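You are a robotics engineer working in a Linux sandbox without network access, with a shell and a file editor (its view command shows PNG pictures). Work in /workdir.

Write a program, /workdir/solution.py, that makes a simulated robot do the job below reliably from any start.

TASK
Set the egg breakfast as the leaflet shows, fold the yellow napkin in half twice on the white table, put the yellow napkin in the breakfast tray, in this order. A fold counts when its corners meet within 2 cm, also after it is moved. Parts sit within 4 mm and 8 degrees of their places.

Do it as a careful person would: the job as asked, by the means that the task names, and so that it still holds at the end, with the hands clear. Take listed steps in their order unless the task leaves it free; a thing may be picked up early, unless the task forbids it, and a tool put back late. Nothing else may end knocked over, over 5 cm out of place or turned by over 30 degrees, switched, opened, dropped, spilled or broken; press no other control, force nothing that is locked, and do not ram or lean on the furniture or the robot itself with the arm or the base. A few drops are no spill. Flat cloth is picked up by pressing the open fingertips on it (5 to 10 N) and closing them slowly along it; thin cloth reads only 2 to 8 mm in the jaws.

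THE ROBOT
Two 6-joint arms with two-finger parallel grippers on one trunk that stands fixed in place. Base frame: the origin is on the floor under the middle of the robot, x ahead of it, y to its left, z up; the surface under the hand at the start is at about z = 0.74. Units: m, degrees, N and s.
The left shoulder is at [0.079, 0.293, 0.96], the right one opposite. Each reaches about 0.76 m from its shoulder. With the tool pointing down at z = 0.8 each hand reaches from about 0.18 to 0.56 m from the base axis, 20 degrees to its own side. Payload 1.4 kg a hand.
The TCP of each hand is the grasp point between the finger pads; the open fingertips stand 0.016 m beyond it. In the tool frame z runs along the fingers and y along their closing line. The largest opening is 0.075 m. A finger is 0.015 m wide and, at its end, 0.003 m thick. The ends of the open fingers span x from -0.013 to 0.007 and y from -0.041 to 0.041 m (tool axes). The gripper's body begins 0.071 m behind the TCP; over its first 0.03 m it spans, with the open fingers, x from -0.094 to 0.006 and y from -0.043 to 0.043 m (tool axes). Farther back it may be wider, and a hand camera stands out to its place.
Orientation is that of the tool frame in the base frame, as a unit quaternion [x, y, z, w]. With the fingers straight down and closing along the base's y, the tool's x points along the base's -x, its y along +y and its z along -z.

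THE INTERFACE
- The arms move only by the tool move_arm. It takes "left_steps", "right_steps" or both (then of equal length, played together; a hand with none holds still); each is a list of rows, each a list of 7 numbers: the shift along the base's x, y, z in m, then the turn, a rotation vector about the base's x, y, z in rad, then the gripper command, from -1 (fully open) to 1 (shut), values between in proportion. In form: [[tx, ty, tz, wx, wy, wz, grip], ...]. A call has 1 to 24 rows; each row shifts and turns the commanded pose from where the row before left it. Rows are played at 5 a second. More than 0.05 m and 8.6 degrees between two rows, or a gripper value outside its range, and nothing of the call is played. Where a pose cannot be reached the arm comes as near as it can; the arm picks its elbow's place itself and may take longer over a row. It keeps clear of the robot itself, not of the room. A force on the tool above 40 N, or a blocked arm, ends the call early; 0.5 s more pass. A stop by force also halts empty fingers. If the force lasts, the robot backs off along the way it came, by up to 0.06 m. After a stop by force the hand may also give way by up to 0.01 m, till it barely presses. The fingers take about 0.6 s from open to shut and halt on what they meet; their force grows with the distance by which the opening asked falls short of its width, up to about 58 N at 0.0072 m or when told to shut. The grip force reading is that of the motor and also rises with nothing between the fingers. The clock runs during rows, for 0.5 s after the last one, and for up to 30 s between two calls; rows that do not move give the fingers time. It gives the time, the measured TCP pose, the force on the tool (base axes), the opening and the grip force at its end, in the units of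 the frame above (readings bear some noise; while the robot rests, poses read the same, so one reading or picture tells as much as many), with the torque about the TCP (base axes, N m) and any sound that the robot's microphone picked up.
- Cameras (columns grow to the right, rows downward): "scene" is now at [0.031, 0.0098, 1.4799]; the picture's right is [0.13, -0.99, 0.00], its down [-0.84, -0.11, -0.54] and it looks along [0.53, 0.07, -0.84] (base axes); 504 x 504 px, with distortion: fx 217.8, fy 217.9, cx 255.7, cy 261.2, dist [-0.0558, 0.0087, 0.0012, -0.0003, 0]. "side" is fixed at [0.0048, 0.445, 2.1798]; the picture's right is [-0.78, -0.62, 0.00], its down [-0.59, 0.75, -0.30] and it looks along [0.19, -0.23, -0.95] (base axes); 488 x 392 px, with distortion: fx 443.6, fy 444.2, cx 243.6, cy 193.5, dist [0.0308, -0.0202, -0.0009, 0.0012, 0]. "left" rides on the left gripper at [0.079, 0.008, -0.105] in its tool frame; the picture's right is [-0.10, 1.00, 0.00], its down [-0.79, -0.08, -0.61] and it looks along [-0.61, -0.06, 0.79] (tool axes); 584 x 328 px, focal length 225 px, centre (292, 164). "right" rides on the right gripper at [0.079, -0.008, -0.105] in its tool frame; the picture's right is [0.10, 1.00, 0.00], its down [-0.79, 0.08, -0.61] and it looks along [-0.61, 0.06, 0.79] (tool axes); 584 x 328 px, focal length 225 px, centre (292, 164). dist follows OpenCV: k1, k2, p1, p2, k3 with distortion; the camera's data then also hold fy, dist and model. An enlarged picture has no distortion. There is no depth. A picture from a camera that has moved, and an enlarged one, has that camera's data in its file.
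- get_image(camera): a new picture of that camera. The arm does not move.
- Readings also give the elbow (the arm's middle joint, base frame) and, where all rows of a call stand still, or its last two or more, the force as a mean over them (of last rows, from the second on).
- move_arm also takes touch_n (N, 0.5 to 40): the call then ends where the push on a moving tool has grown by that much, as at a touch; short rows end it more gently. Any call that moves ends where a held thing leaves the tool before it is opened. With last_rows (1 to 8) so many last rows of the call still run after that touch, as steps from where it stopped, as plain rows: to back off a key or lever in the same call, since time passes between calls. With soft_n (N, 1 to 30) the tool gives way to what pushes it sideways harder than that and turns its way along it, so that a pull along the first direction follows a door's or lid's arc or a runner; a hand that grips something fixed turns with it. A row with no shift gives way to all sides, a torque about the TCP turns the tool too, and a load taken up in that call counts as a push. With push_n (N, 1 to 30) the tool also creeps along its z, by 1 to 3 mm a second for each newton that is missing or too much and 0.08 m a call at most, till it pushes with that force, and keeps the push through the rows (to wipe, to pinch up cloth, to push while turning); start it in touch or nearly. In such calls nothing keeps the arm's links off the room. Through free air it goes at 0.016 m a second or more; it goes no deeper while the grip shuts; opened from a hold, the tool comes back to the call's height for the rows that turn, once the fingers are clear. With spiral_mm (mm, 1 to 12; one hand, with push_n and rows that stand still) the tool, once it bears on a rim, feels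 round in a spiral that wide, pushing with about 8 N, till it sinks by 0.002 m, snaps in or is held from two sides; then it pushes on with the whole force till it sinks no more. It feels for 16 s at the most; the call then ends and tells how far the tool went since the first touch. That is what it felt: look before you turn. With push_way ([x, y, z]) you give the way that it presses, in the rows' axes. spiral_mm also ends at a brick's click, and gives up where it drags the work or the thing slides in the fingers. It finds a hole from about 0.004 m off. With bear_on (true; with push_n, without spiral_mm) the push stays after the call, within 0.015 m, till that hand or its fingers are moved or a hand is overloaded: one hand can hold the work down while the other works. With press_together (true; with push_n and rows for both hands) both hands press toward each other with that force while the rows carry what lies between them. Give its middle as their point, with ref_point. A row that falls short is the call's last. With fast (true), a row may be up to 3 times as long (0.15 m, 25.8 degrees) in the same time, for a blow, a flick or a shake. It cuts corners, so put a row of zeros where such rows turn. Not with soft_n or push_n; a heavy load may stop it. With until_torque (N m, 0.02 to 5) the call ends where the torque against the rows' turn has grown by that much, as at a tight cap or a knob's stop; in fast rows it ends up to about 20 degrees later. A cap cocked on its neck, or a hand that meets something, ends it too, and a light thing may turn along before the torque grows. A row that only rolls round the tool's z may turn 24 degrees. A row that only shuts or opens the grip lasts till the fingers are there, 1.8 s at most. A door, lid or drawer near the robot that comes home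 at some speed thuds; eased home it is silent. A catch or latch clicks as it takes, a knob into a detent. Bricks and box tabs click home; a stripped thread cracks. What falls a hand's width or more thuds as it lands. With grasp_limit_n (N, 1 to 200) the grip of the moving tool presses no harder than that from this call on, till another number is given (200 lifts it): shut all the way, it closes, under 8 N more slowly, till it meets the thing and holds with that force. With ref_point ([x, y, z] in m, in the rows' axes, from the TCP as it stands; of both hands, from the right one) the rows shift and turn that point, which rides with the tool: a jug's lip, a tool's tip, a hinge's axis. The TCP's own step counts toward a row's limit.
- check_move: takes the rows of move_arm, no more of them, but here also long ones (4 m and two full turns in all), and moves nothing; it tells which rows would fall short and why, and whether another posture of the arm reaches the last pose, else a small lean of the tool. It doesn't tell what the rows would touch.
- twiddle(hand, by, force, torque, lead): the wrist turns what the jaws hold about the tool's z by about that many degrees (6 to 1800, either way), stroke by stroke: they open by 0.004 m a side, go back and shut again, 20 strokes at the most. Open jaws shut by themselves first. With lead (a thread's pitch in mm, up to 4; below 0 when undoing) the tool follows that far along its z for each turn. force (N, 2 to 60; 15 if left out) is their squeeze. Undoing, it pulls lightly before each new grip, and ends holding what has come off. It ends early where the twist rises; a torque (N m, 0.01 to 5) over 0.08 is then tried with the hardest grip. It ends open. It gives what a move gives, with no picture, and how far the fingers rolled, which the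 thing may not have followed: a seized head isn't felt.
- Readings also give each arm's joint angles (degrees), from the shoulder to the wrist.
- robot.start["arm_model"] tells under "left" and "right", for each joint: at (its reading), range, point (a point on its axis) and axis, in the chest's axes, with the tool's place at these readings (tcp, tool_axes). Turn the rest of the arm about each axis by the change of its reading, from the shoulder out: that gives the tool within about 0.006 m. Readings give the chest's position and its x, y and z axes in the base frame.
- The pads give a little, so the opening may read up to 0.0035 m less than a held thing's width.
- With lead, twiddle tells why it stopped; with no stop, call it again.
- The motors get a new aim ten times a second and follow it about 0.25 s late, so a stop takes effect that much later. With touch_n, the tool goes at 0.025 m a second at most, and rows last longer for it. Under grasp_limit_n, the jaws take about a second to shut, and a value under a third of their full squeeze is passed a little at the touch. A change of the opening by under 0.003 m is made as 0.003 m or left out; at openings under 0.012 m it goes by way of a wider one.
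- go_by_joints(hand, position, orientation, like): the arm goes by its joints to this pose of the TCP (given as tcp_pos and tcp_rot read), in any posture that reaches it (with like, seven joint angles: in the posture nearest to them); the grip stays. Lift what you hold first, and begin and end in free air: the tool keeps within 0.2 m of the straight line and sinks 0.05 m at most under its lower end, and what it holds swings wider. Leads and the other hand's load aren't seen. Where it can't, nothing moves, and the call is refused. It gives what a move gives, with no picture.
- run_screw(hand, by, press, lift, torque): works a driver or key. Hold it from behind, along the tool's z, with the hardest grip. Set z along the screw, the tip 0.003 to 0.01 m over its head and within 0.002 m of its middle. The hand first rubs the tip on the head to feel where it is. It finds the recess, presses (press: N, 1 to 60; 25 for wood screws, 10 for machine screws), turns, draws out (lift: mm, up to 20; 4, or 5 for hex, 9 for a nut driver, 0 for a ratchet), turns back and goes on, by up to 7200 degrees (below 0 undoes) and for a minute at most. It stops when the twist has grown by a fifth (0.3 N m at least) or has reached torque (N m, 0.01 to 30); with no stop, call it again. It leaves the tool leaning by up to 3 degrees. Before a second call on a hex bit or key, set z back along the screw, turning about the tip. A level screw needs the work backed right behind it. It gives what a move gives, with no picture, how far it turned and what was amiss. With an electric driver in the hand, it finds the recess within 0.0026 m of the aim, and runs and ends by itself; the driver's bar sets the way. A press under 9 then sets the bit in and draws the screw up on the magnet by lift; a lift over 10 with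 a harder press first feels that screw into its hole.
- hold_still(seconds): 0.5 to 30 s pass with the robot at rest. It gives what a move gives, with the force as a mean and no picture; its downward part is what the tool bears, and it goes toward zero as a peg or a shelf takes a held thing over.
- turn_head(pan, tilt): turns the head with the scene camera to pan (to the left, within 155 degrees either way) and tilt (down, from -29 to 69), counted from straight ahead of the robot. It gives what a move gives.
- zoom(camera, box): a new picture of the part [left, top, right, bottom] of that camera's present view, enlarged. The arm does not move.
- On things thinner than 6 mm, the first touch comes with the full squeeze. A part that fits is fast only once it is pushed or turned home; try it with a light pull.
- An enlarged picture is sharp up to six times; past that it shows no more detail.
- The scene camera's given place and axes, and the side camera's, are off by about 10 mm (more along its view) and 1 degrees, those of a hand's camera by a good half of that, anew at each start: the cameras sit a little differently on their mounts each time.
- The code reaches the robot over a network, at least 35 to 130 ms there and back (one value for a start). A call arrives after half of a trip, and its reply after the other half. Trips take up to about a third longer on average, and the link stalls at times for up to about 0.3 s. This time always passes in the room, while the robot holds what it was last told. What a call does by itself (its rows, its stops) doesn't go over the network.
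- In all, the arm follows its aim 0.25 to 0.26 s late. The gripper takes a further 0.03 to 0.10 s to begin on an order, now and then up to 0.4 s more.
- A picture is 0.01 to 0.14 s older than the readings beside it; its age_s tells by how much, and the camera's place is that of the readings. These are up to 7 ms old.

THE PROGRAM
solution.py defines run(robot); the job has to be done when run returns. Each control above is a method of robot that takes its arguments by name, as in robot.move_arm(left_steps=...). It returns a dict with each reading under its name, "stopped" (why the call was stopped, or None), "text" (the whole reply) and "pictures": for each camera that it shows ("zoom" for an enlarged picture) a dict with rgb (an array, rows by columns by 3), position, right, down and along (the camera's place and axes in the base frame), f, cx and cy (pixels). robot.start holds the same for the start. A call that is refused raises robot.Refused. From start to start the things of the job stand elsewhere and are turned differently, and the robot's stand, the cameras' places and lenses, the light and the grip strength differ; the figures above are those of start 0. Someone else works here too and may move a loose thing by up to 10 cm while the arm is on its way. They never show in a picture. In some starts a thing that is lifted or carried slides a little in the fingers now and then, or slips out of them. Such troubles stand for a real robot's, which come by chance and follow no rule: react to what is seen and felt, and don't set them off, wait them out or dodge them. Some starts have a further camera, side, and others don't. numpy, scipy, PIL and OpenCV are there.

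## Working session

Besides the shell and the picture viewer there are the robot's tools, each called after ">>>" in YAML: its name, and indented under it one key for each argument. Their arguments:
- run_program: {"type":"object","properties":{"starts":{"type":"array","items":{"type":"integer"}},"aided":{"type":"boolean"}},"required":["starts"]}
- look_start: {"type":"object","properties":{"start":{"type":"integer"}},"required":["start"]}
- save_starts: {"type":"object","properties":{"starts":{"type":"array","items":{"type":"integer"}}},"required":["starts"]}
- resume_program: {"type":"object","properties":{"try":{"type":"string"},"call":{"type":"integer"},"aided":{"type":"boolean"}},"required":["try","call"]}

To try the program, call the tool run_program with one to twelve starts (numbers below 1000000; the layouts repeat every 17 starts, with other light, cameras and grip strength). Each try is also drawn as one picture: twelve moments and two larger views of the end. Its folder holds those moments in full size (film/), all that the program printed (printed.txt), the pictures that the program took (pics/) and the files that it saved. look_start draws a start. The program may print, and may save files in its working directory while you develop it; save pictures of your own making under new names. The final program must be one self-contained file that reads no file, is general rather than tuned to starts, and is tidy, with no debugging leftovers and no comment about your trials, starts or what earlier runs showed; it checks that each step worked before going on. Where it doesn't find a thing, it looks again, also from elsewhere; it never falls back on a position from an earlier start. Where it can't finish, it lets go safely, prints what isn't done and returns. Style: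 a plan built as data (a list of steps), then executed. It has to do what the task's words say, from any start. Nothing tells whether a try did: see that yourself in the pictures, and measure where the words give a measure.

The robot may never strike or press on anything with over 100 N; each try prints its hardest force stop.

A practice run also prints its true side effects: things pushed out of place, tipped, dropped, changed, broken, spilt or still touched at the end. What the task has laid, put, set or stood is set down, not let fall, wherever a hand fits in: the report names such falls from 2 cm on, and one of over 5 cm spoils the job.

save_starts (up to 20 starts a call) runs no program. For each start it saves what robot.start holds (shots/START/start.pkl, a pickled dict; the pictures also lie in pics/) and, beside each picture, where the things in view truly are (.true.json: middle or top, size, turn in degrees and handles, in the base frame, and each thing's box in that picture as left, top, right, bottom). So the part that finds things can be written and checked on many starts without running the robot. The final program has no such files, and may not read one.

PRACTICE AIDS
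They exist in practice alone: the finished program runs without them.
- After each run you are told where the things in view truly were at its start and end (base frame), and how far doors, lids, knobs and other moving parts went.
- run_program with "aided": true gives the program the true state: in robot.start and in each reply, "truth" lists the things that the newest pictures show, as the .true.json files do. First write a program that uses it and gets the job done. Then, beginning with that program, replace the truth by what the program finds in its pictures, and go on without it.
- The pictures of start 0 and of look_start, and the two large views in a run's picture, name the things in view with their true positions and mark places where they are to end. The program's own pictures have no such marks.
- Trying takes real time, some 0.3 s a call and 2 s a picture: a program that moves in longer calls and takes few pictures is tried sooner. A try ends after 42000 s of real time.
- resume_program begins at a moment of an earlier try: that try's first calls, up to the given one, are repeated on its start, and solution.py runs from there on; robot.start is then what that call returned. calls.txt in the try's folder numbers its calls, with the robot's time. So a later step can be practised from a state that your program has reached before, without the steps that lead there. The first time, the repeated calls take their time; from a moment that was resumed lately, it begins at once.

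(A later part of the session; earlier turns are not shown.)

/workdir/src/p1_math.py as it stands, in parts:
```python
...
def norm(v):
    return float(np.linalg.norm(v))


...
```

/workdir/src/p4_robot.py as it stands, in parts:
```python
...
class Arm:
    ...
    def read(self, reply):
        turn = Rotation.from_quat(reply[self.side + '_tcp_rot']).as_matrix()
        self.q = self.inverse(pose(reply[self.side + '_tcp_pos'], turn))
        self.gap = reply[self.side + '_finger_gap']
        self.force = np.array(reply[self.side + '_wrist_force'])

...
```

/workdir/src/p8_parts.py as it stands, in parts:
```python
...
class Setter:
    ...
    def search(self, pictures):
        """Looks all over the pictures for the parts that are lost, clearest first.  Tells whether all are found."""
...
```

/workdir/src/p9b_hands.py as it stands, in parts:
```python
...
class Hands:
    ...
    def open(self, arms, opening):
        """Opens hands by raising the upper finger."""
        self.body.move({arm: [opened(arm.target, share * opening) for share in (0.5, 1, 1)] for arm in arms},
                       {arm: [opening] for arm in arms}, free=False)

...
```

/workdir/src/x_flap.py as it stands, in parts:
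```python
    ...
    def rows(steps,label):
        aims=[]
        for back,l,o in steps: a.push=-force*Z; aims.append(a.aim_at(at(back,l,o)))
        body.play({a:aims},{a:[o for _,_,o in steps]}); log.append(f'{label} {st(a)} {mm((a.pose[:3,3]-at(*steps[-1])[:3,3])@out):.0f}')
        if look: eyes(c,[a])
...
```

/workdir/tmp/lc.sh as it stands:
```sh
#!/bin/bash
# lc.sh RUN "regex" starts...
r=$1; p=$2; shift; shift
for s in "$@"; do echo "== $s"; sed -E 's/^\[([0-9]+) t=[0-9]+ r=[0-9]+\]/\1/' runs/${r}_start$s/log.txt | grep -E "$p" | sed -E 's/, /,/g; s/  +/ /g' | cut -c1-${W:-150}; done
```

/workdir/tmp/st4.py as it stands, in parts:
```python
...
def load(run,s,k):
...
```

View /workdir/tmp/m.png

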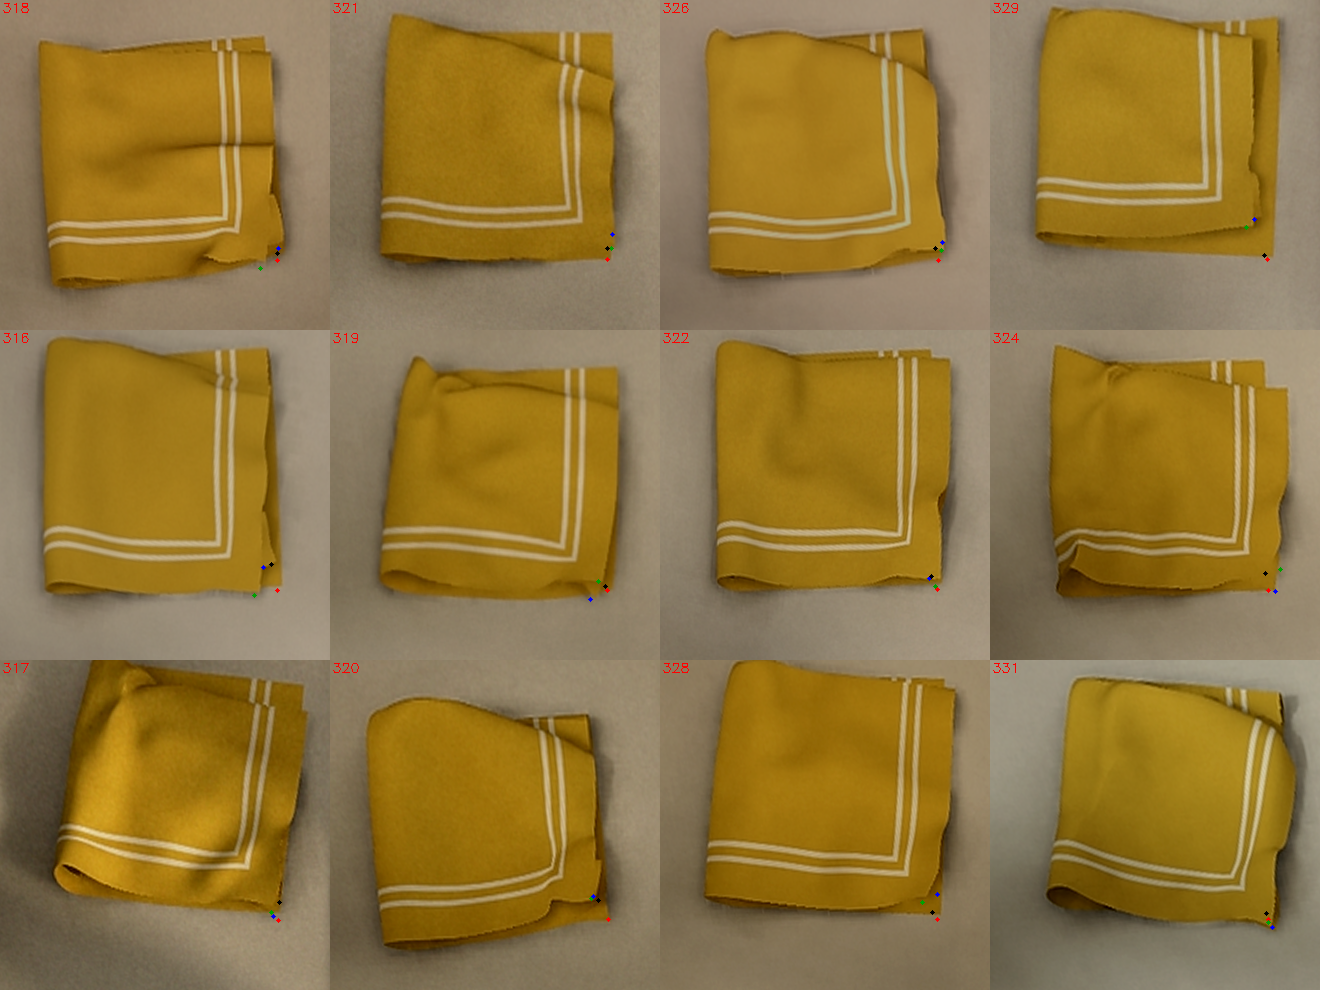

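```bash
cd /workdir && cat > tmp/sp.py <<'E'
import sys,re,pickle,glob,cv2,numpy as np
run=sys.argv[1]; rows=[]
for s in sys.argv[2:]:
    d=f'runs/{run}_start{s}'; log=pickle.load(open(d+'/log.pkl','rb')); files=sorted(glob.glob(d+'/pics/*.png')); nums=sorted({int(f.split('/')[-1].split('_')[0]) for f in files})
    ks=[k for k,l in enumerate(log) if l[2].get('pictures')]; num=dict(zip(ks,nums)) if len(ks)==len(nums) else dict(zip(ks[::-1],nums[::-1]))
    hit=[int(l[1:].split()[0]) for l in open(d+'/log.txt') if 'side pic' in l]
    ims=[cv2.resize(cv2.imread(f'{d}/pics/{num[k]:03d}_zoom.png'),(220,177),interpolation=cv2.INTER_AREA) for k in hit]; cv2.putText(ims[0],s,(2,12),0,.45,(0,0,255),1)
    rows.append(np.hstack(ims+[ims[0]*0]*(6-len(ims))))
cv2.imwrite('tmp/m.png',np.vstack(rows))
E
python3 tmp/sp.py 040 318 321 326 322 316 328 320; for s in 329 328 324 316 320; do W=150 tmp/lc.sh 040 "sight left|corner moved|grip True|rehearsed|jutting|fold again [0-9]" $s | tail -12 | grep -vE "fold again [0-3] "; done
```

```text
207 rehearsed [0. 0. 1.] [ 0.1 0. -6.6]
221 fold again 4 [[388,30,0],[427,67,88],[430,65,90],[389,35,1]] [[39,37,88],[42,35,90],[1,5,1]] max 105 L[452,66,86]g1.5
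224 fold again 5 [[388,30,0],[412,56,75],[416,54,76],[389,33,1]] [[24,26,75],[28,24,76],[1,3,1]] max 84 L[438,55,73]g1.5
227 sight left moved [-2,-1] err [-2,-5]
229 fold again 6 [[381,22,0],[394,44,40],[398,41,41],[383,24,1]] [[13,22,40],[17,19,41],[2,2,1]] max 48 L[420,42,39]g1.5
231 sight left moved [-6,-8] err [-1,-5]
233 fold again 7 [[368,10,0],[387,28,21],[391,26,21],[371,12,1]] [[19,18,21],[23,16,21],[3,2,1]] max 35 L[411,28,17]g1.5
237 fold again 8 [[368,10,0],[387,25,11],[393,19,12],[371,12,1]] [[19,15,11],[25,9,12],[3,2,1]] max 29 L[391,-21,79]g11.6
169 grip True hold [-28,18,-12] 
172 rehearsed [0. 0. 1.] [-0. -0.1 -7.4]
186 fold again 4 [[384,89,0],[422,115,73],[426,109,78],[389,93,1]] [[38,26,73],[42,20,78],[5,4,1]] max 91 L[441,114,73]g1.9
189 sight left moved [-8,3] err [0,-4]
191 fold again 5 [[383,89,0],[401,106,38],[404,99,42],[389,93,1]] [[18,17,38],[21,10,42],[6,4,1]] max 48 L[419,104,39]g1.9
193 sight left moved [2,0] err [2,-4]
195 fold again 6 [[383,88,0],[398,102,17],[401,95,21],[388,92,1]] [[15,14,17],[18,7,21],[5,4,1]] max 29 L[416,99,17]g1.9
199 fold again 7 [[383,88,0],[395,99,3],[402,88,1],[388,92,1]] [[12,11,3],[19,0,1],[5,4,1]] max 19 L[397,50,78]g11.8
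192 grip True hold [-28,19,-13] 
195 rehearsed [0. 0. 1.] [ 0.4 -0.6 -4.8]
209 fold again 4 [[387,198,0],[415,209,79],[401,210,78],[398,200,2]] [[28,11,79],[14,12,78],[11,2,2]] max 85 L[435,220,71]g1.8
212 sight left moved [0,5] err [-1,0]
214 fold again 5 [[386,198,0],[401,200,43],[388,201,41],[398,200,3]] [[15,2,43],[2,3,41],[12,2,3]] max 46 L[422,211,37]g1.8
216 sight left moved [2,0] err [3,-1]
218 fold again 6 [[386,193,0],[401,194,21],[387,195,20],[398,196,3]] [[15,1,21],[1,2,20],[12,3,3]] max 26 L[421,204,15]g1.8
222 fold again 7 [[386,193,0],[401,184,1],[385,188,0],[398,195,1]] [[15,-9,1],[-1,-5,0],[12,2,1]] max 18 L[399,156,76]g11.8
145 grip True hold [-28,22,-10] 
148 rehearsed [0. 0. 1.] [-0.1 0. -7.1]
162 fold again 4 [[406,-10,0],[426,13,78],[439,17,76],[422,-5,5]] [[20,23,78],[33,27,76],[16,5,5]] max 87 L[455,23,70]g1.8
165 sight left moved [-4,2] err [1,-4]
167 fold again 5 [[406,-11,0],[412,0,44],[425,5,42],[422,-7,5]] [[6,11,44],[19,16,42],[16,4,5]] max 49 L[441,12,37]g1.8
169 sight left moved [-2,-1] err [-1,-4]
171 fold again 6 [[407,-17,0],[407,-1,23],[420,2,20],[423,-12,8]] [[0,16,23],[13,19,20],[16,5,8]] max 30 L[436,7,14]g1.8
175 fold again 7 [[407,-17,0],[401,0,4],[421,-7,6],[423,-13,6]] [[-6,17,4],[14,10,6],[16,4,6]] max 26 L[418,-44,71]g11.8
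185 grip True hold [-29,22,-14] 
188 rehearsed [0. 0. 1.] [ 0. -0. -0.9]
202 fold again 4 [[406,143,0],[422,165,83],[421,166,78],[417,149,6]] [[16,22,83],[15,23,78],[11,6,6]] max 87 L[455,178,74]g1.8
205 sight left moved [-1,0] err [3,-5]
207 fold again 5 [[405,140,0],[408,150,48],[407,152,43],[414,145,6]] [[3,10,48],[2,12,43],[9,5,6]] max 49 L[441,164,40]g1.8
209 sight left moved [0,-3] err [4,-5]
211 fold again 6 [[404,131,0],[409,142,29],[408,143,25],[415,137,7]] [[5,11,29],[4,12,25],[11,6,7]] max 31 L[441,156,18]g1.8
215 fold again 7 [[404,131,0],[409,139,23],[410,138,23],[415,137,7]] [[5,8,23],[6,7,23],[11,6,7]] max 25 L[421,108,79]g12.0
```

View /workdir/tmp/m.png

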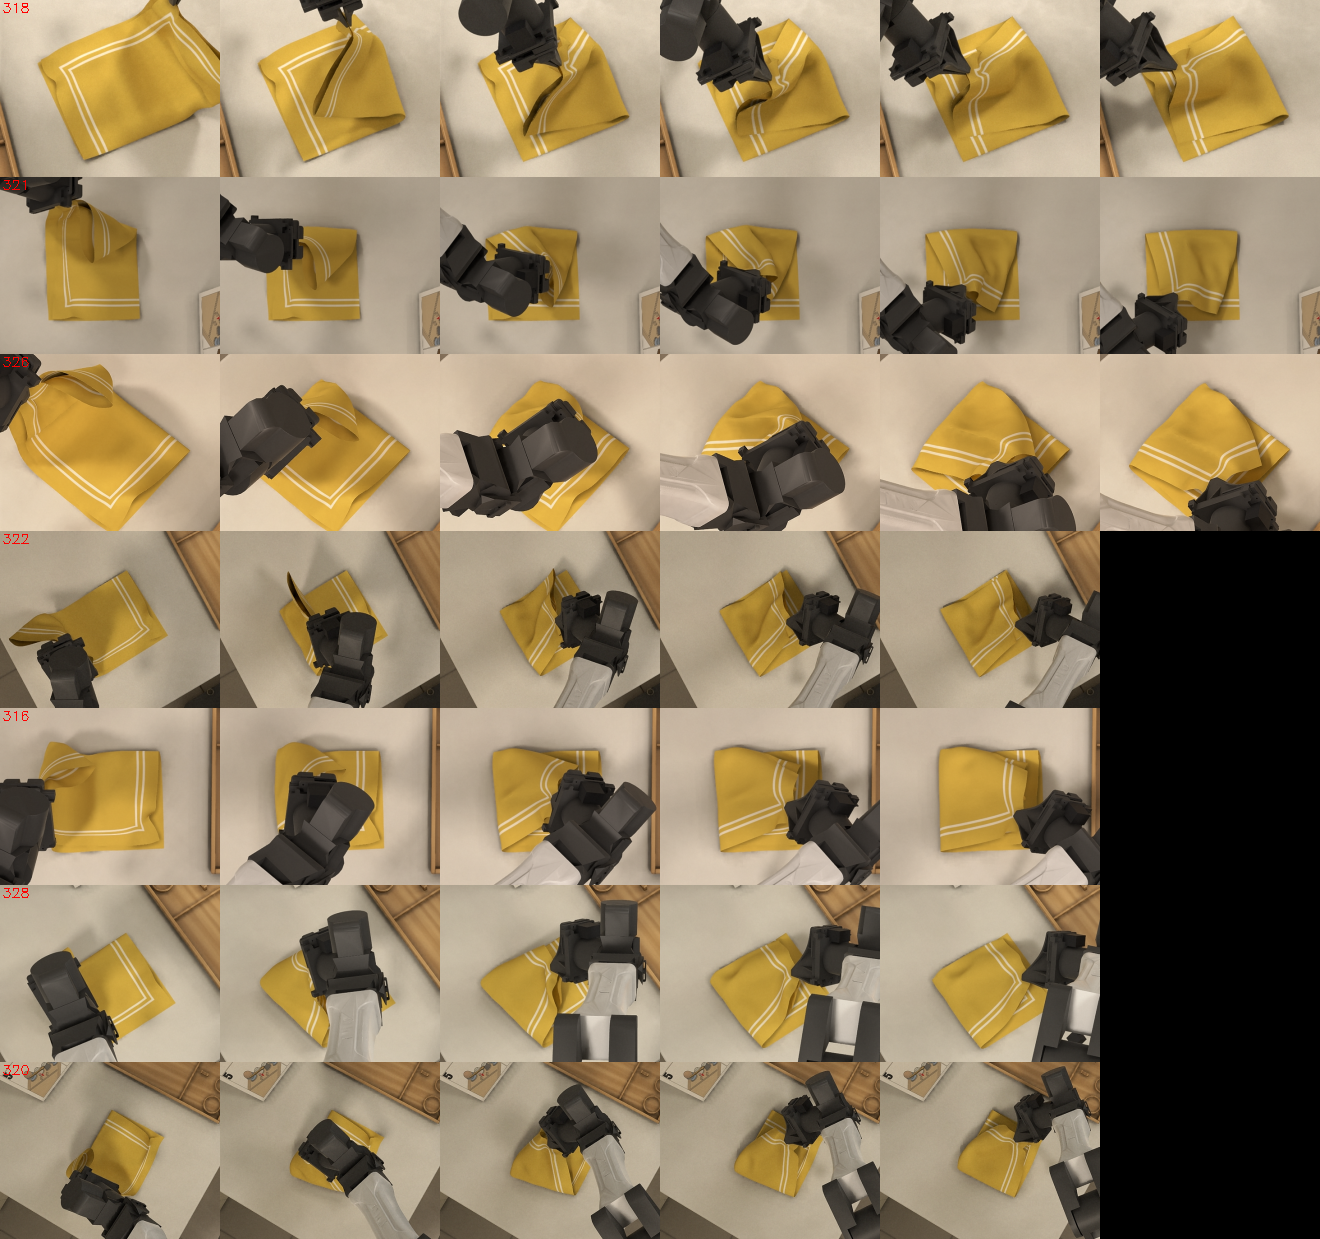

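```bash
cd /workdir && cat > tmp/k20.py <<'E'
# fold 2: slide of K0 by stage, hold, strip length
import sys,re,json,glob,numpy as np
f=lambda v:','.join('%d'%round(x) for x in np.ravel(v)).ljust(9)
for run in sys.argv[1:]:
  for d in sorted(glob.glob(f'runs/{run}_start*')):
    T=open(d+'/log.txt').read(); L=T.split('\n'); s=d.split('start')[1]; S=[]
    for l in L:
        m=re.search(r'^\[(\d+).*\] +(fold again \d+|gripped) (\[\[.*?\]\])',l)
        if m: S.append((m.group(2),np.array(json.loads(m.group(3))),np.array(json.loads(re.search(r'L(\[.*?\])g',l).group(1)))))
    ks=[i for i,x in enumerate(S) if x[0].startswith('fold')]
    if not ks: continue
    _,K,H=S[ks[0]-1]; left=(K[1]-K[0])*[1,1,0]; n=np.linalg.norm(left); left/=n; B=np.c_[np.cross(left,[0,0,1]),left,[0,0,1]]; v=re.search(r'VARIANT (\d)',T)
    P=[K[0]]+[S[i][1][0] for i in ks[-4:]]
    print(s,v.group(1) if v else '-',len(ks),'len',round(n),'hold',f(((H-K[1])@B)[:2]),'slides',*[f(((b-a)@B)[:2]) for a,b in zip(P,P[1:])],'top at 40',f((S[ks[-3]][1][1]-S[ks[-3]][1][0])@B))
E
python3 tmp/k20.py 037 038 039 040
```

```text
Traceback (most recent call last):
  File "/workdir/tmp/k20.py", line 12, in <module>
    _,K,H=S[ks[0]-1]; left=(K[1]-K[0])*[1,1,0]; n=np.linalg.norm(left); left/=n; B=np.c_[np.cross(left,[0,0,1]),left,[0,0,1]]; v=re.search(r'VARIANT (\d)',T)
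                                                                        ^^^^^^^
numpy._core._exceptions._UFuncOutputCastingError: Cannot cast ufunc 'divide' output from dtype('float64') to dtype('int64') with casting rule 'same_kind'
```

```bash
cd /workdir && sed -i 's/left\/=n/left=left\/n/' tmp/k20.py && python3 tmp/k20.py 037 038 039 040
```

```text
273 - 5 len 339 hold 15,-20    slides 5,-6      0,-1      0,0       0,0       top at 40 13,9,47  
275 - 5 len 346 hold 23,-18    slides 6,-9      0,-1      0,0       0,0       top at 40 7,8,45   
276 - 5 len 340 hold 20,-14    slides 3,-5      0,0       1,-3      -1,-2     top at 40 0,13,46  
277 - 5 len 339 hold 26,-13    slides 2,-2      -1,0      0,0       0,0       top at 40 2,8,45   
278 - 5 len 355 hold 23,-20    slides 6,-7      3,-6      7,-10     0,0       top at 40 2,15,47  
279 - 5 len 351 hold 21,-25    slides 0,-1      0,0       0,0       0,-1      top at 40 3,11,49  
281 - 5 len 345 hold 18,-17    slides 3,-4      0,0       0,-3      -1,0      top at 40 6,9,45   
282 - 5 len 352 hold 25,-20    slides 9,-12     0,0       2,-3      0,0       top at 40 -4,10,45 
283 - 5 len 351 hold 24,-16    slides 1,-4      0,0       1,-3      0,0       top at 40 -6,12,45 
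285 - 5 len 343 hold 11,-24    slides 5,-7      1,-1      1,-1      -3,0      top at 40 18,10,48 
286 - 5 len 324 hold 13,-19    slides 2,-8      0,0       0,0       0,0       top at 40 -14,1,41 
287 - 5 len 349 hold 27,-18    slides 3,-6      1,0       0,-1      0,0       top at 40 -1,9,49  
288 - 5 len 355 hold 25,-19    slides 9,-11     0,0       -1,-1     0,1       top at 40 -4,6,43  
289 - 5 len 353 hold 21,-22    slides 4,-7      0,0       1,-2      0,0       top at 40 3,10,48  
290 - 5 len 334 hold 22,-17    slides 5,-5      0,0       0,0       0,0       top at 40 -4,16,47 
291 - 5 len 348 hold 24,-18    slides 1,-3      0,0       1,-2      0,0       top at 40 -1,7,44  
293 - 5 len 352 hold 19,-16    slides 6,-8      0,0       1,-2      0,0       top at 40 -10,8,44 
295 - 5 len 347 hold 24,-17    slides 7,-9      0,-1      -1,0      1,0       top at 40 0,5,47   
297 - 5 len 346 hold 24,-21    slides 5,-7      0,0       -1,0      0,0       top at 40 2,8,52   
299 - 5 len 345 hold 29,-16    slides 2,-4      0,0       3,-4      -1,1      top at 40 0,8,45   
301 - 5 len 353 hold 25,-20    slides 4,-6      0,-1      -1,0      0,0       top at 40 0,8,46   
302 - 5 len 339 hold 21,-19    slides 5,-10     0,-3      1,-4      0,-1      top at 40 3,12,44  
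303 - 5 len 336 hold 26,-15    slides 5,-9      0,0       1,0       0,-5      top at 40 -13,21,41
304 - 5 len 353 hold 24,-16    slides 0,0       0,0       1,-1      0,0       top at 40 1,8,45   
305 - 5 len 350 hold 20,-20    slides 3,-5      0,0       -1,0      -1,-2     top at 40 7,11,49  
306 - 5 len 353 hold 24,-17    slides 3,-6      0,0       1,-1      0,0       top at 40 -1,8,48  
307 - 5 len 354 hold 25,-23    slides 6,-8      0,0       0,0       1,0       top at 40 6,6,49   
308 - 5 len 345 hold 20,-15    slides 4,-7      0,0       0,-1      1,0       top at 40 6,14,42  
309 - 5 len 348 hold 19,-24    slides 5,-9      1,0       0,0       -1,-1     top at 40 1,6,49   
311 - 5 len 347 hold 17,-20    slides 3,-5      1,-1      -1,-1     0,0       top at 40 2,7,46   
312 - 5 len 348 hold 25,-14    slides 2,-4      0,0       2,-1      -3,2      top at 40 -1,11,43 
313 - 5 len 349 hold 24,-19    slides 0,-1      0,-1      2,-5      0,0       top at 40 2,11,48  
314 - 8 len 333 hold 35,-6     slides 40,-72    14,-15    12,-16    0,0       top at 40 -23,26,43
315 - 5 len 350 hold 22,-16    slides 3,-5      0,-1      3,-2      0,0       top at 40 3,16,46  
316 1 8 len 354 hold 28,-18    slides 0,-1      0,-1      1,-6      0,0       top at 40 6,11,44  
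317 2 8 len 347 hold 27,-16    slides 0,1       -1,0      -2,-1     0,0       top at 40 3,10,44  
318 0 9 len 344 hold 18,-10    slides 8,-10     0,0       0,0       0,0       top at 40 7,12,41  
319 1 8 len 343 hold 23,-15    slides 0,0       0,-2      -1,-7     -1,1      top at 40 6,7,44   
320 2 8 len 349 hold 32,-19    slides -1,0      -1,-3     -1,-9     0,0       top at 40 3,10,48  
321 0 9 len 352 hold 26,-16    slides 2,-2      -1,0      -1,0      -3,-3     top at 40 8,6,46   
322 1 8 len 343 hold 26,-18    slides 6,-11     0,0       1,-3      0,0       top at 40 4,10,46  
324 1 8 len 342 hold 27,-13    slides 1,-1      -1,0      0,-5      0,0       top at 40 15,3,43  
326 0 9 len 351 hold 24,-19    slides 2,-2      -1,0      -1,0      0,0       top at 40 6,8,48   
328 2 8 len 353 hold 21,-14    slides -2,0      -1,0      0,-1      0,0       top at 40 17,18,38 
329 0 9 len 350 hold 25,-8     slides 3,-4      -6,-9     -12,-13   0,0       top at 40 11,23,40 
331 2 8 len 338 hold 33,-14    slides -9,-1     0,-1      0,0       0,0       top at 40 1,8,45   
```

```bash
cd /workdir && W=190 tmp/lc.sh 040 "FOLD 1|present|jutting|grip|fold again [0-4]|corner moved" 329 318 | tail -32 | grep -vE "^[0-9]{2} " ; W=190 tmp/lc.sh 039 "FOLD 1|present|jutting|grip|corner moved" 314 | tail -7; python3 tmp/lab.py 040 0.8 3 "gripped:1+L,fold again 5+L,fold again 7+L" 329 318 326
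```

```text
170 FOLD 1 [[391,-18,0],[419,335,0],[425,339,1],[390,-10,1]] 3-0:[-1,8,1] 2-1:[6,4,1] 
187 present 2 [[384,44,0],[413,395,-7],[418,400,-3],[383,51,1]] 3-0:[-1,7,1] 2-1:[5,5,4] L[464,340,59]g0.0
189 jutting 415 over 33 moved [-5,4] true [[384,-322,0],[413,29,-7],[418,34,-3],[383,-315,1]]
197 present 3 [[385,34,0],[408,385,-1],[414,390,2],[384,42,1]] 3-0:[-1,8,1] 2-1:[6,5,3] L[462,334,61]g0.0
199 jutting 409 over 21 moved [-5,-2] true [[385,-332,0],[408,19,-1],[414,24,2],[384,-324,1]]
204 grip True hold [-27,14,-11] 
205 gripped [[385,34,0],[412,383,17],[418,389,17],[384,42,1]] 3-0:[-1,8,1] 2-1:[6,6,0] L[436,373,11]g1.7
209 fold again 0 [[388,30,0],[401,199,174],[405,198,178],[388,36,1]] 3-0:[0,6,1] 2-1:[4,-1,4] L[428,195,169]g1.7
212 fold again 1 [[388,30,0],[403,128,158],[407,126,161],[388,35,1]] 3-0:[0,5,1] 2-1:[4,-2,3] L[430,125,154]g1.5
215 fold again 2 [[388,30,0],[444,102,127],[448,100,130],[388,35,1]] 3-0:[0,5,1] 2-1:[4,-2,3] L[470,100,124]g1.5
218 fold again 3 [[388,30,0],[451,89,103],[455,86,105],[389,35,1]] [[63,59,103],[67,56,105],[1,5,1]] max 137 L[477,87,100]g1.5
221 fold again 4 [[388,30,0],[427,67,88],[430,65,90],[389,35,1]] [[39,37,88],[42,35,90],[1,5,1]] max 105 L[452,66,86]g1.5
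== 318
145 FOLD 1 [[408,26,0],[419,380,0],[424,380,8],[407,32,10]] 3-0:[-1,6,10] 2-1:[5,0,8] 
161 present 1 [[409,86,0],[417,439,-4],[422,440,5],[408,91,10]] 3-0:[-1,5,10] 2-1:[5,1,9] L[478,385,56]g0.0
163 jutting 413 over 21 moved [-15,-5] true [[409,-331,0],[417,22,-4],[422,23,5],[408,-326,10]]
168 grip True hold [-25,11,-10] 
169 gripped [[408,94,0],[420,438,16],[424,439,15],[408,99,10]] 3-0:[0,5,10] 2-1:[4,1,-1] L[438,427,10]g1.6
173 fold again 0 [[416,84,0],[414,254,175],[417,253,175],[415,89,10]] 3-0:[-1,5,10] 2-1:[3,-1,0] L[437,252,168]g1.6
176 fold again 1 [[416,84,0],[421,186,158],[424,186,159],[416,87,10]] 3-0:[0,3,10] 2-1:[3,0,1] L[443,187,153]g1.6
179 fold again 2 [[416,84,0],[462,163,126],[465,162,126],[416,86,10]] 3-0:[0,2,10] 2-1:[3,-1,0] L[485,164,121]g1.6
182 fold again 3 [[416,84,0],[472,149,102],[476,148,102],[416,86,10]] [[56,65,102],[60,64,102],[0,2,10]] max 135 L[495,150,98]g1.6
185 fold again 4 [[416,84,0],[450,127,89],[454,126,89],[417,86,10]] [[34,43,89],[38,42,89],[1,2,10]] max 105 L[472,129,86]g1.6
64 grip True hold [-22,21,-13] 
65 gripped [[677,189,0],[686,529,0],[332,547,25],[317,194,0]] L[351,525,13]g1.4
159 FOLD 1 [[388,124,0],[447,451,0],[447,459,4],[389,123,0]] 3-0:[1,-1,0] 2-1:[0,8,4] 
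175 present 1 [[391,208,0],[445,539,-2],[444,547,6],[391,208,1]] 3-0:[0,0,1] 2-1:[-1,8,8] L[494,486,61]g0.0
177 jutting 452 over 26 moved [2,-2] true [[391,-310,0],[445,21,-2],[444,29,6],[391,-310,1]]
182 grip True hold [-29,19,-13] 
183 gripped [[391,209,0],[448,537,23],[447,544,28],[391,210,1]] 3-0:[0,1,1] 2-1:[-1,7,5] L[481,525,13]g1.8
```

View /workdir/tmp/m.png

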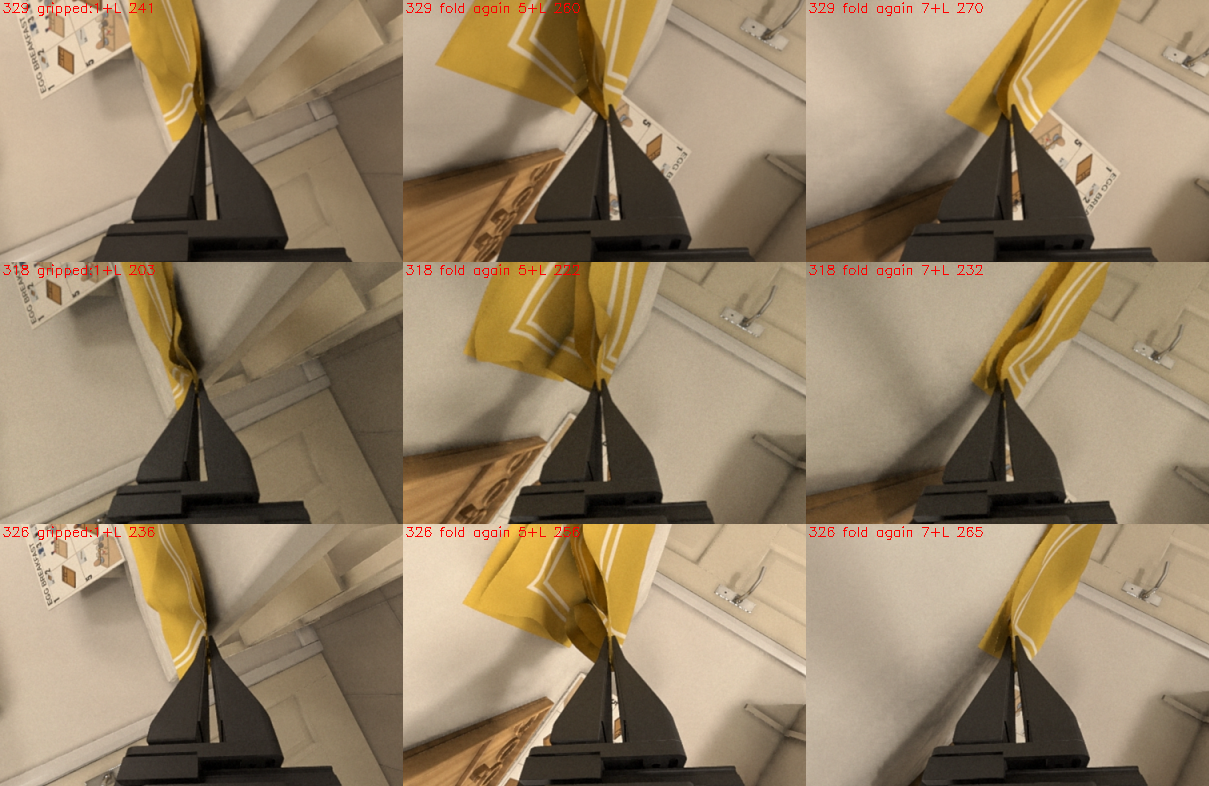

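```bash
cd /workdir && W=120 tmp/lc.sh 040 "TIDY|short|squeezed|TIDIED|TROUBLE (sh|dr|sm)" 316 317 318 319 320 321 322 324 326 328 329 331 | awk '{printf "%s\n",$0}' | sed -E 's/ span 28//; s/ gap [0-9.]+//' | uniq -f1
```

```text
== 316
106 TIDY left K12 u [-2,13] v [-5,-3] z [0,1] max 15
112 TROUBLE short the napkin's stripes are not to be seen
112 TIDIED K12 u [-2,13] v [-5,-3] z [0,1] max 15
112 TIDY right K03 u [2,10] v [-3,10] z [0,5] max 16
120 TROUBLE short the napkin's stripes are not to be seen
120 TIDIED K03 u [2,10] v [-3,10] z [0,5] max 16
== 317
103 TIDY left K12 u [-7,-5] v [-3,-1] z [0,1] max 3
109 short [17,2] K12 u [-7,-6] v [-3,0] z [0,1] max 3
111 short [15,1] K12 u [-7,-6] v [-3,0] z [0,1] max 3
116 squeezed K12 u [-1,0] v [-1,1] z [0,0] max 2
118 short [13,2] K12 u [-3,-2] v [-2,0] z [0,1] max 2
120 short [13,1] K12 u [-3,-2] v [-2,0] z [0,1] max 2
125 squeezed K12 u [5,6] v [0,1] z [0,0] max 2
127 short [12,2] K12 u [3,4] v [-1,0] z [0,1] max 2
135 squeezed K12 u [11,11] v [0,1] z [0,0] max 1
137 TROUBLE short the napkin's stripes are not to be seen
137 TIDIED K12 u [8,8] v [-1,-1] z [0,1] max 1
137 TIDY left K03 u [2,2] v [-6,4] z [0,10] max 14
143 short [0,7] K03 u [2,1] v [-7,4] z [0,7] max 13
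145 short [2,6] K03 u [2,1] v [-7,4] z [0,7] max 13
150 squeezed K03 u [2,3] v [-4,6] z [0,12] max 16
152 short [1,4] K03 u [3,2] v [-6,1] z [0,6] max 9
152 TIDIED K03 u [3,2] v [-6,1] z [0,6] max 9
== 318
100 TIDY left K12 u [-8,2] v [-1,0] z [0,10] max 14
106 short [14,0] K12 u [-8,1] v [-1,-1] z [0,4] max 10
108 short [13,0] K12 u [-8,1] v [-1,-1] z [0,4] max 10
113 squeezed K12 u [-1,7] v [0,-2] z [0,8] max 11
115 short [8,1] K12 u [-3,4] v [-1,-1] z [0,9] max 11
117 short [9,1] K12 u [-3,4] v [-1,-1] z [0,9] max 11
124 squeezed K12 u [3,9] v [1,-1] z [0,9] max 11
126 short [5,0] K12 u [1,6] v [1,-1] z [0,8] max 9
126 TIDIED K12 u [1,6] v [1,-1] z [0,8] max 9
126 TIDY left K03 u [4,8] v [-5,5] z [0,5] max 13
133 short [3,10] K03 u [4,8] v [-5,5] z [0,5] max 13
135 short [2,9] K03 u [4,8] v [-5,5] z [0,5] max 13
141 squeezed K03 u [5,18] v [5,11] z [0,15] max 20
143 short [0,0] K03 u [6,12] v [2,0] z [0,10] max 12
143 TIDIED K03 u [6,12] v [2,0] z [0,10] max 12
== 319
101 TIDY left K12 u [-1,-5] v [-4,2] z [0,8] max 11
107 short [33,7] K12 u [-1,-4] v [-4,2] z [0,8] max 11
109 short [25,9] K12 u [-1,-4] v [-4,2] z [0,8] max 11
114 squeezed K12 u [7,5] v [-4,1] z [0,0] max 5
116 short [19,5] K12 u [3,2] v [-4,0] z [0,1] max 5
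118 short [16,10] K12 u [3,2] v [-4,0] z [0,1] max 5
125 squeezed K12 u [10,9] v [-3,1] z [0,0] max 4
127 short [20,9] K12 u [1,-9] v [-2,8] z [0,1] max 14
129 short [21,9] K12 u [1,-9] v [-2,8] z [0,1] max 14
135 squeezed K12 u [7,-1] v [-1,8] z [0,0] max 12
137 short [17,9] K12 u [4,-4] v [-1,6] z [0,1] max 11
139 short [11,12] K12 u [4,-4] v [-1,6] z [0,1] max 11
146 squeezed K12 u [12,6] v [-1,7] z [0,0] max 10
147 TIDIED K12 u [10,-4] v [-1,8] z [0,1] max 17
147 TIDY left K03 u [2,10] v [1,6] z [0,1] max 9
153 short [4,8] K03 u [2,10] v [0,6] z [0,1] max 10
155 short [5,7] K03 u [2,10] v [0,6] z [0,1] max 10
162 squeezed K03 u [2,11] v [6,10] z [0,0] max 9
164 short [5,8] K03 u [2,9] v [3,9] z [0,1] max 9
166 short [1,10] K03 u [2,9] v [3,9] z [0,1] max 9
171 squeezed K03 u [3,9] v [8,14] z [0,1] max 9
173 short [1,9] K03 u [2,8] v [5,13] z [0,1] max 10
175 short [0,10] K03 u [2,8] v [5,13] z [0,1] max 10
181 squeezed K03 u [3,11] v [11,16] z [0,1] max 9
183 short [0,0] K03 u [5,9] v [5,7] z [0,1] max 4
183 TIDIED K03 u [5,9] v [5,7] z [0,1] max 4
== 320
125 TIDY left K12 u [3,8] v [-4,-3] z [0,1] max 5
131 short [22,11] K12 u [3,7] v [-4,-2] z [0,1] max 5
133 short [23,6] K12 u [3,7] v [-4,-2] z [0,1] max 5
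138 squeezed K12 u [9,13] v [-3,-1] z [0,0] max 4
140 short [3,3] K12 u [7,10] v [-4,0] z [0,7] max 8
140 TIDIED K12 u [7,10] v [-4,0] z [0,7] max 8
140 TIDY left K03 u [3,8] v [-1,12] z [0,7] max 16
147 short [11,28] K03 u [3,8] v [-1,11] z [0,6] max 14
149 short [16,15] K03 u [3,8] v [-1,11] z [0,6] max 14
155 squeezed K03 u [4,11] v [5,20] z [0,7] max 18
157 short [12,0] K03 u [4,10] v [3,14] z [0,6] max 14
159 TROUBLE short the napkin's stripes are not to be seen
159 TROUBLE draw the napkin's stripes are not to be seen
159 TIDIED K03 u [4,10] v [3,14] z [0,6] max 14
== 321
101 TIDY left K12 u [-2,3] v [-3,4] z [0,1] max 9
107 short [10,2] K12 u [-3,3] v [-3,4] z [0,1] max 9
109 short [11,0] K12 u [-3,3] v [-3,4] z [0,1] max 9
114 squeezed K12 u [2,7] v [-2,4] z [0,1] max 8
116 short [9,0] K12 u [1,5] v [-2,4] z [0,1] max 7
123 squeezed K12 u [6,10] v [-1,5] z [0,0] max 7
125 short [6,0] K12 u [5,9] v [-2,5] z [0,1] max 8
125 TIDIED K12 u [5,9] v [-2,5] z [0,1] max 8
125 TIDY left K03 u [1,7] v [0,3] z [0,1] max 7
132 short [1,8] K03 u [1,7] v [-1,3] z [0,1] max 8
134 short [0,7] K03 u [1,7] v [-1,3] z [0,1] max 8
140 squeezed K03 u [1,8] v [3,6] z [0,0] max 8
142 short [1,7] K03 u [1,7] v [1,5] z [0,1] max 8
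144 short [0,7] K03 u [1,7] v [1,5] z [0,1] max 8
151 squeezed K03 u [1,7] v [5,8] z [0,0] max 7
153 short [0,8] K03 u [1,7] v [2,7] z [0,1] max 9
155 short [0,7] K03 u [1,7] v [2,7] z [0,1] max 9
161 squeezed K03 u [0,6] v [6,9] z [0,1] max 7
163 short [0,7] K03 u [0,6] v [3,8] z [0,1] max 8
170 squeezed K03 u [0,6] v [7,11] z [0,2] max 7
171 TIDIED K03 u [1,6] v [4,9] z [0,1] max 7
== 322
105 TIDY left K12 u [-6,2] v [-4,0] z [0,1] max 9
111 TROUBLE short the napkin's stripes are not to be seen
111 TIDIED K12 u [-7,1] v [-4,0] z [0,1] max 9
111 TIDY right K03 u [2,11] v [-5,0] z [0,1] max 11
119 TROUBLE short the napkin's stripes are not to be seen
119 TIDIED K03 u [2,10] v [-5,3] z [0,1] max 11
== 324
113 TIDY left K12 u [4,15] v [2,-2] z [0,2] max 12
119 short [9,3] K12 u [4,14] v [2,-2] z [0,2] max 11
121 short [22,17] K12 u [4,14] v [2,-2] z [0,2] max 11
128 squeezed K12 u [10,13] v [1,-1] z [0,0] max 4
130 short [19,16] K12 u [8,14] v [2,-2] z [0,1] max 7
132 short [21,20] K12 u [8,14] v [2,-2] z [0,1] max 7
138 squeezed K12 u [15,14] v [1,2] z [0,10] max 10
140 TROUBLE short the napkin's hem is not to be seen
140 TIDIED K12 u [13,13] v [2,1] z [0,6] max 6
140 TIDY left K03 u [2,12] v [0,7] z [0,1] max 12
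147 short [0,10] K03 u [2,12] v [-1,6] z [0,1] max 12
149 short [0,9] K03 u [2,12] v [-1,6] z [0,1] max 12
156 squeezed K03 u [3,12] v [4,9] z [0,1] max 10
158 short [0,5] K03 u [3,11] v [3,9] z [0,1] max 10
158 TIDIED K03 u [3,11] v [3,9] z [0,1] max 10
== 326
114 TIDY left K12 u [-1,3] v [-4,-1] z [0,1] max 5
120 short [20,1] K12 u [-1,3] v [-4,-1] z [0,1] max 5
122 short [11,0] K12 u [-1,3] v [-4,-1] z [0,1] max 5
127 squeezed K12 u [5,10] v [-3,0] z [0,0] max 7
129 short [15,2] K12 u [2,6] v [-3,0] z [0,1] max 6
136 squeezed K12 u [9,12] v [-2,1] z [0,0] max 5
138 short [12,3] K12 u [6,10] v [-2,0] z [0,4] max 7
145 squeezed K12 u [12,17] v [-1,2] z [0,0] max 5
147 short [11,3] K12 u [11,15] v [-2,0] z [0,2] max 5
149 short [9,3] K12 u [11,15] v [-2,0] z [0,2] max 5
156 squeezed K12 u [17,21] v [0,1] z [0,0] max 4
157 TIDIED K12 u [16,19] v [-1,0] z [0,4] max 6
157 TIDY left K03 u [2,5] v [-3,8] z [0,1] max 12
164 short [3,10] K03 u [2,5] v [-3,8] z [0,1] max 12
166 short [2,9] K03 u [2,5] v [-3,8] z [0,1] max 12
173 squeezed K03 u [3,5] v [4,10] z [0,1] max 7
175 short [2,3] K03 u [3,5] v [3,9] z [0,1] max 7
175 TIDIED K03 u [3,5] v [3,9] z [0,1] max 7
== 328
112 TIDY left K12 u [-9,0] v [-2,0] z [0,2] max 9
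118 short [14,0] K12 u [-9,0] v [-2,0] z [0,3] max 10
120 short [13,0] K12 u [-9,0] v [-2,0] z [0,3] max 10
126 squeezed K12 u [-2,3] v [-1,1] z [0,3] max 6
128 short [9,0] K12 u [-4,2] v [-1,1] z [0,2] max 7
137 squeezed K12 u [4,10] v [0,2] z [0,0] max 6
139 short [3,0] K12 u [2,10] v [0,0] z [0,1] max 8
139 TIDIED K12 u [2,10] v [0,0] z [0,1] max 8
139 TIDY left K03 u [1,6] v [-3,1] z [0,1] max 6
145 short [6,3] K03 u [1,6] v [-3,1] z [0,1] max 6
145 TIDIED K03 u [1,6] v [-3,1] z [0,1] max 6
== 329
111 TIDY left K12 u [-1,4] v [-3,-6] z [0,3] max 7
117 short [11,0] K12 u [-1,4] v [-3,-6] z [0,3] max 7
119 short [10,0] K12 u [-1,4] v [-3,-6] z [0,3] max 7
124 squeezed K12 u [3,8] v [-2,-4] z [0,0] max 5
126 short [11,0] K12 u [1,7] v [-3,-5] z [0,2] max 7
128 short [10,0] K12 u [1,7] v [-3,-5] z [0,2] max 7
134 squeezed K12 u [6,12] v [-1,-4] z [0,0] max 7
136 short [10,0] K12 u [4,10] v [-2,-5] z [0,2] max 7
138 short [18,1] K12 u [4,10] v [-2,-5] z [0,2] max 7
143 squeezed K12 u [11,18] v [0,-3] z [0,0] max 8
145 short [11,0] K12 u [10,16] v [-1,-4] z [0,0] max 7
153 squeezed K12 u [15,21] v [1,-2] z [0,0] max 7
154 TIDIED K12 u [13,19] v [0,-4] z [0,0] max 7
154 TIDY right K03 u [4,11] v [-5,-5] z [0,1] max 7
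162 short [7,30] K03 u [3,11] v [-5,-6] z [0,1] max 8
164 short [7,0] K03 u [3,11] v [-5,-6] z [0,1] max 8
167 short [2,0] K03 u [3,11] v [-5,-6] z [0,1] max 8
168 TIDIED K03 u [3,11] v [-5,-6] z [0,1] max 8
== 331
103 TIDY left K12 u [4,5] v [-3,1] z [0,1] max 4
109 short [11,0] K12 u [4,5] v [-3,1] z [0,4] max 6
111 short [10,0] K12 u [4,5] v [-3,1] z [0,4] max 6
116 squeezed K12 u [9,9] v [-1,3] z [0,0] max 4
118 short [9,0] K12 u [7,8] v [-3,1] z [0,1] max 4
127 squeezed K12 u [12,13] v [-2,2] z [0,0] max 4
129 short [8,0] K12 u [9,11] v [-3,0] z [0,1] max 4
131 short [36,19] K12 u [9,11] v [-3,0] z [0,1] max 4
137 squeezed K12 u [13,12] v [3,4] z [0,2] max 2
139 short [5,0] K12 u [12,13] v [1,2] z [0,1] max 2
139 TIDIED K12 u [12,13] v [1,2] z [0,1] max 2
139 TIDY left K03 u [1,4] v [2,2] z [0,3] max 4
145 short [0,0] K03 u [1,4] v [2,2] z [0,2] max 4
145 TIDIED K03 u [1,4] v [2,2] z [0,2] max 4
```

```bash
cd /workdir && cat src/p9a*.py
```

```text
# ---------------------------------------------------------------- seeing the napkin and the table's edges

class Outline:
    """The napkin's silhouette in a picture, laid on the level plane at some height over the table.

    Its points are `open` where nothing borders on them that might hide more of the napkin.
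    """
    STRIPES = 26.7, 37.2  # mm from the hems

    def __init__(self, picture, white, height):
        mask = (is_yellow(picture.channels - white) & (picture.blocked == 0)).astype(np.uint8)
        mask = cv2.morphologyEx(mask, cv2.MORPH_OPEN, np.ones((2, 2)))
        mask = cv2.morphologyEx(mask, cv2.MORPH_CLOSE, np.ones((9, 9)))
        contours = cv2.findContours(mask, cv2.RETR_EXTERNAL, cv2.CHAIN_APPROX_NONE)[0]
        least = 150 + 0.05 * max(map(cv2.contourArea, contours), default=0)
        contours = [contour[:, 0] for contour in contours if cv2.contourArea(contour) > least]
        if not contours:
            raise Trouble('the napkin is not to be seen')
        self.picture, self.pixels = picture, np.vstack(contours) - 0.5
        self.points = picture.onto(self.pixels, TABLE + height)
        self.open = picture.shows(self.pixels[:, None] + 4 * np.array([[1, 0], [0, 1], [-1, 0], [0, -1]]), 0).all(1)

    def around(self, point, reach):
        return np.linalg.norm(self.points[:, :2] - point[:2], axis=1) < reach

    def outermost(self, among, way):
        """The point, among some, that lies farthest in a direction."""
        index = np.where(among, self.points @ way, -np.inf).argmax()
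        if not (among & self.open)[index]:
            raise Trouble("the napkin's hem is not to be seen")
        return self.points[index]

    def corner(self, near, ways, reach):
        """The corner that bounds all layers in two directions, within reach of where it is expected."""
        tip = self.outermost(self.around(near, reach), sum(ways))
        offsets = self.points[self.around(tip, 14 * MM)] - tip
        if (offsets @ sum(ways)).max() > 0:
            raise Trouble("the napkin's corner is not where it should be")
        return tip + sum((offsets @ way).max() * way for way in ways)

    def hem_end(self, corner, way, outward):
        """Where the hem ends that runs from a corner about that way, judged by as much of it as is seen."""
        points, along = [corner], unit(way)
        for share in np.arange(0.3, 1, 0.08):
            offsets = self.points - corner - share * way
            with suppress(Trouble):
                points.append(self.outermost((np.abs(offsets @ along) < 6 * MM) & (np.abs(offsets @ outward) < 0.06 * share + 0.01), outward))
        offsets = np.array(points[-5:]) - corner
        return corner + way + outward * (np.polyval(np.polyfit(offsets @ along, offsets @ outward, 1), norm(way)) if len(points) > 2 else 0)

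    def square(self, yaw=0.0):
        """The corners of a rectangular outline, anticlockwise from the one on the far right when facing about yaw."""
        (x, y), _, angle = cv2.minAreaRect(self.points[:, :2].astype(np.float32))
        yaw += wrap(4 * (angle * DEG - yaw)) / 4
        ways = [level(yaw + k * np.pi / 2) for k in range(-1, 4)]
        return np.array([self.corner(np.array([x, y]), pair, 1.0) for pair in zip(ways, ways[1:])])

    def top_corner(self, tip, inward):
        """The top layer's corner near a tip of the outline, and the ways along its hems, both told by its stripes."""
        steps, depth, fits = np.arange(-14, 93) * MM, np.minimum(*np.meshgrid(np.arange(60), np.arange(60))), []
        pattern = detail(sum(np.exp(-((depth - middle) / 2.5) ** 2) for middle in self.STRIPES))
        for turn in np.arange(-24, 25, 4):
            ways = np.array([rot((turn + side) * DEG * Z) @ inward for side in (45, -45)])
            points = lattice(tip + steps[:, None] * ways[0], steps[:, None] * ways[1]).reshape(len(steps), -1, 3)
            pixels = self.picture.project(points)
            pale = np.clip(detail(sample(self.picture.channels, pixels) @ [0, -1, 1]), -0.3, 0.3) * self.picture.shows(pixels)
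            scores = cv2.matchTemplate(pale[18:, 18:], pattern[18:, 18:], cv2.TM_CCORR_NORMED)
            fits.append((scores.max(), points[np.unravel_index(scores.argmax(), scores.shape)], ways))
        score, corner, ways = max(fits, key=first)
        if score < 0.55:
            raise Trouble("the napkin's stripes are not to be seen")
        return corner, ways

    def shortfalls(self, tip, inward):
        """For both hems at a corner: how far the top layer falls short of the rest, a spot on their edge, and the way in from it."""
        corner, ways = self.top_corner(tip, inward)
        offsets, found = self.points[self.open & self.around(tip, 0.05)] - corner, []
        for way, along in (ways, ways[::-1]):
            out, on = -offsets @ way, offsets @ along
            lack = (out - 0.15 * np.maximum(on, 0))[on < 0.025].max(initial=0)
            place = max(on[out > 0.6 * lack].min(initial=0.025), 0) + 7 * MM
            found.append((lack, corner + place * along - out[np.abs(on - place) < 3 * MM].max(initial=0) * way, way))
        return found

    def in_tool(self, T, depth):
        """The outline in the frame of a tool at T, laid on the plane that lies so far along the fingers."""
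        eye = apply(inv(T), self.picture.eye)
        rays = np.c_[(self.pixels - self.picture.centre) / self.picture.f, np.ones(len(self.pixels))]
        rays = rays @ (inv(T) @ self.picture.pose)[:3, :3].T
        return eye + rays * (depth - eye[2]) / rays[:, 2:]


def detail(image):
    image = image.astype(np.float32)
    return image - cv2.GaussianBlur(image, (0, 0), 4)


def sides(corners):
    """The ways along a rectangle's near hem to the left and along its left hem away from the robot, at full length."""
    return (corners[1] + corners[2] - corners[0] - corners[3]) / 2, (corners[0] + corners[1] - corners[2] - corners[3]) / 2


def table_edge(picture, white, start, way, along):
    """How far along `way` the white table ends, looking from the line that runs `along` from a point on it."""
    steps = np.arange(-0.02, 0.25, 0.5 * MM)
    points = lattice(start + np.linspace(0, 1, 80)[:, None] * along, steps[:, None] * way)
    pixels = picture.project(points).reshape(80, -1, 2)
    tint = cv2.GaussianBlur(sample(picture.channels, pixels) - white, (0, 0), 2)
    drop = (tint[:, :-8, 0] - tint[:, 8:, 0]) * picture.shows(pixels[:, 8:]) * (tint[:, :-8, 1] < 0.3) * (tint[:, 8:, 1] < 0.4)
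    drop = np.clip(drop, -0.4, 0.4).mean(0)
    begin = np.argmax(drop >= min(0.12, drop.max()))
    return float(start @ way + steps[4 + begin + drop[begin:begin + 16].argmax()])
```

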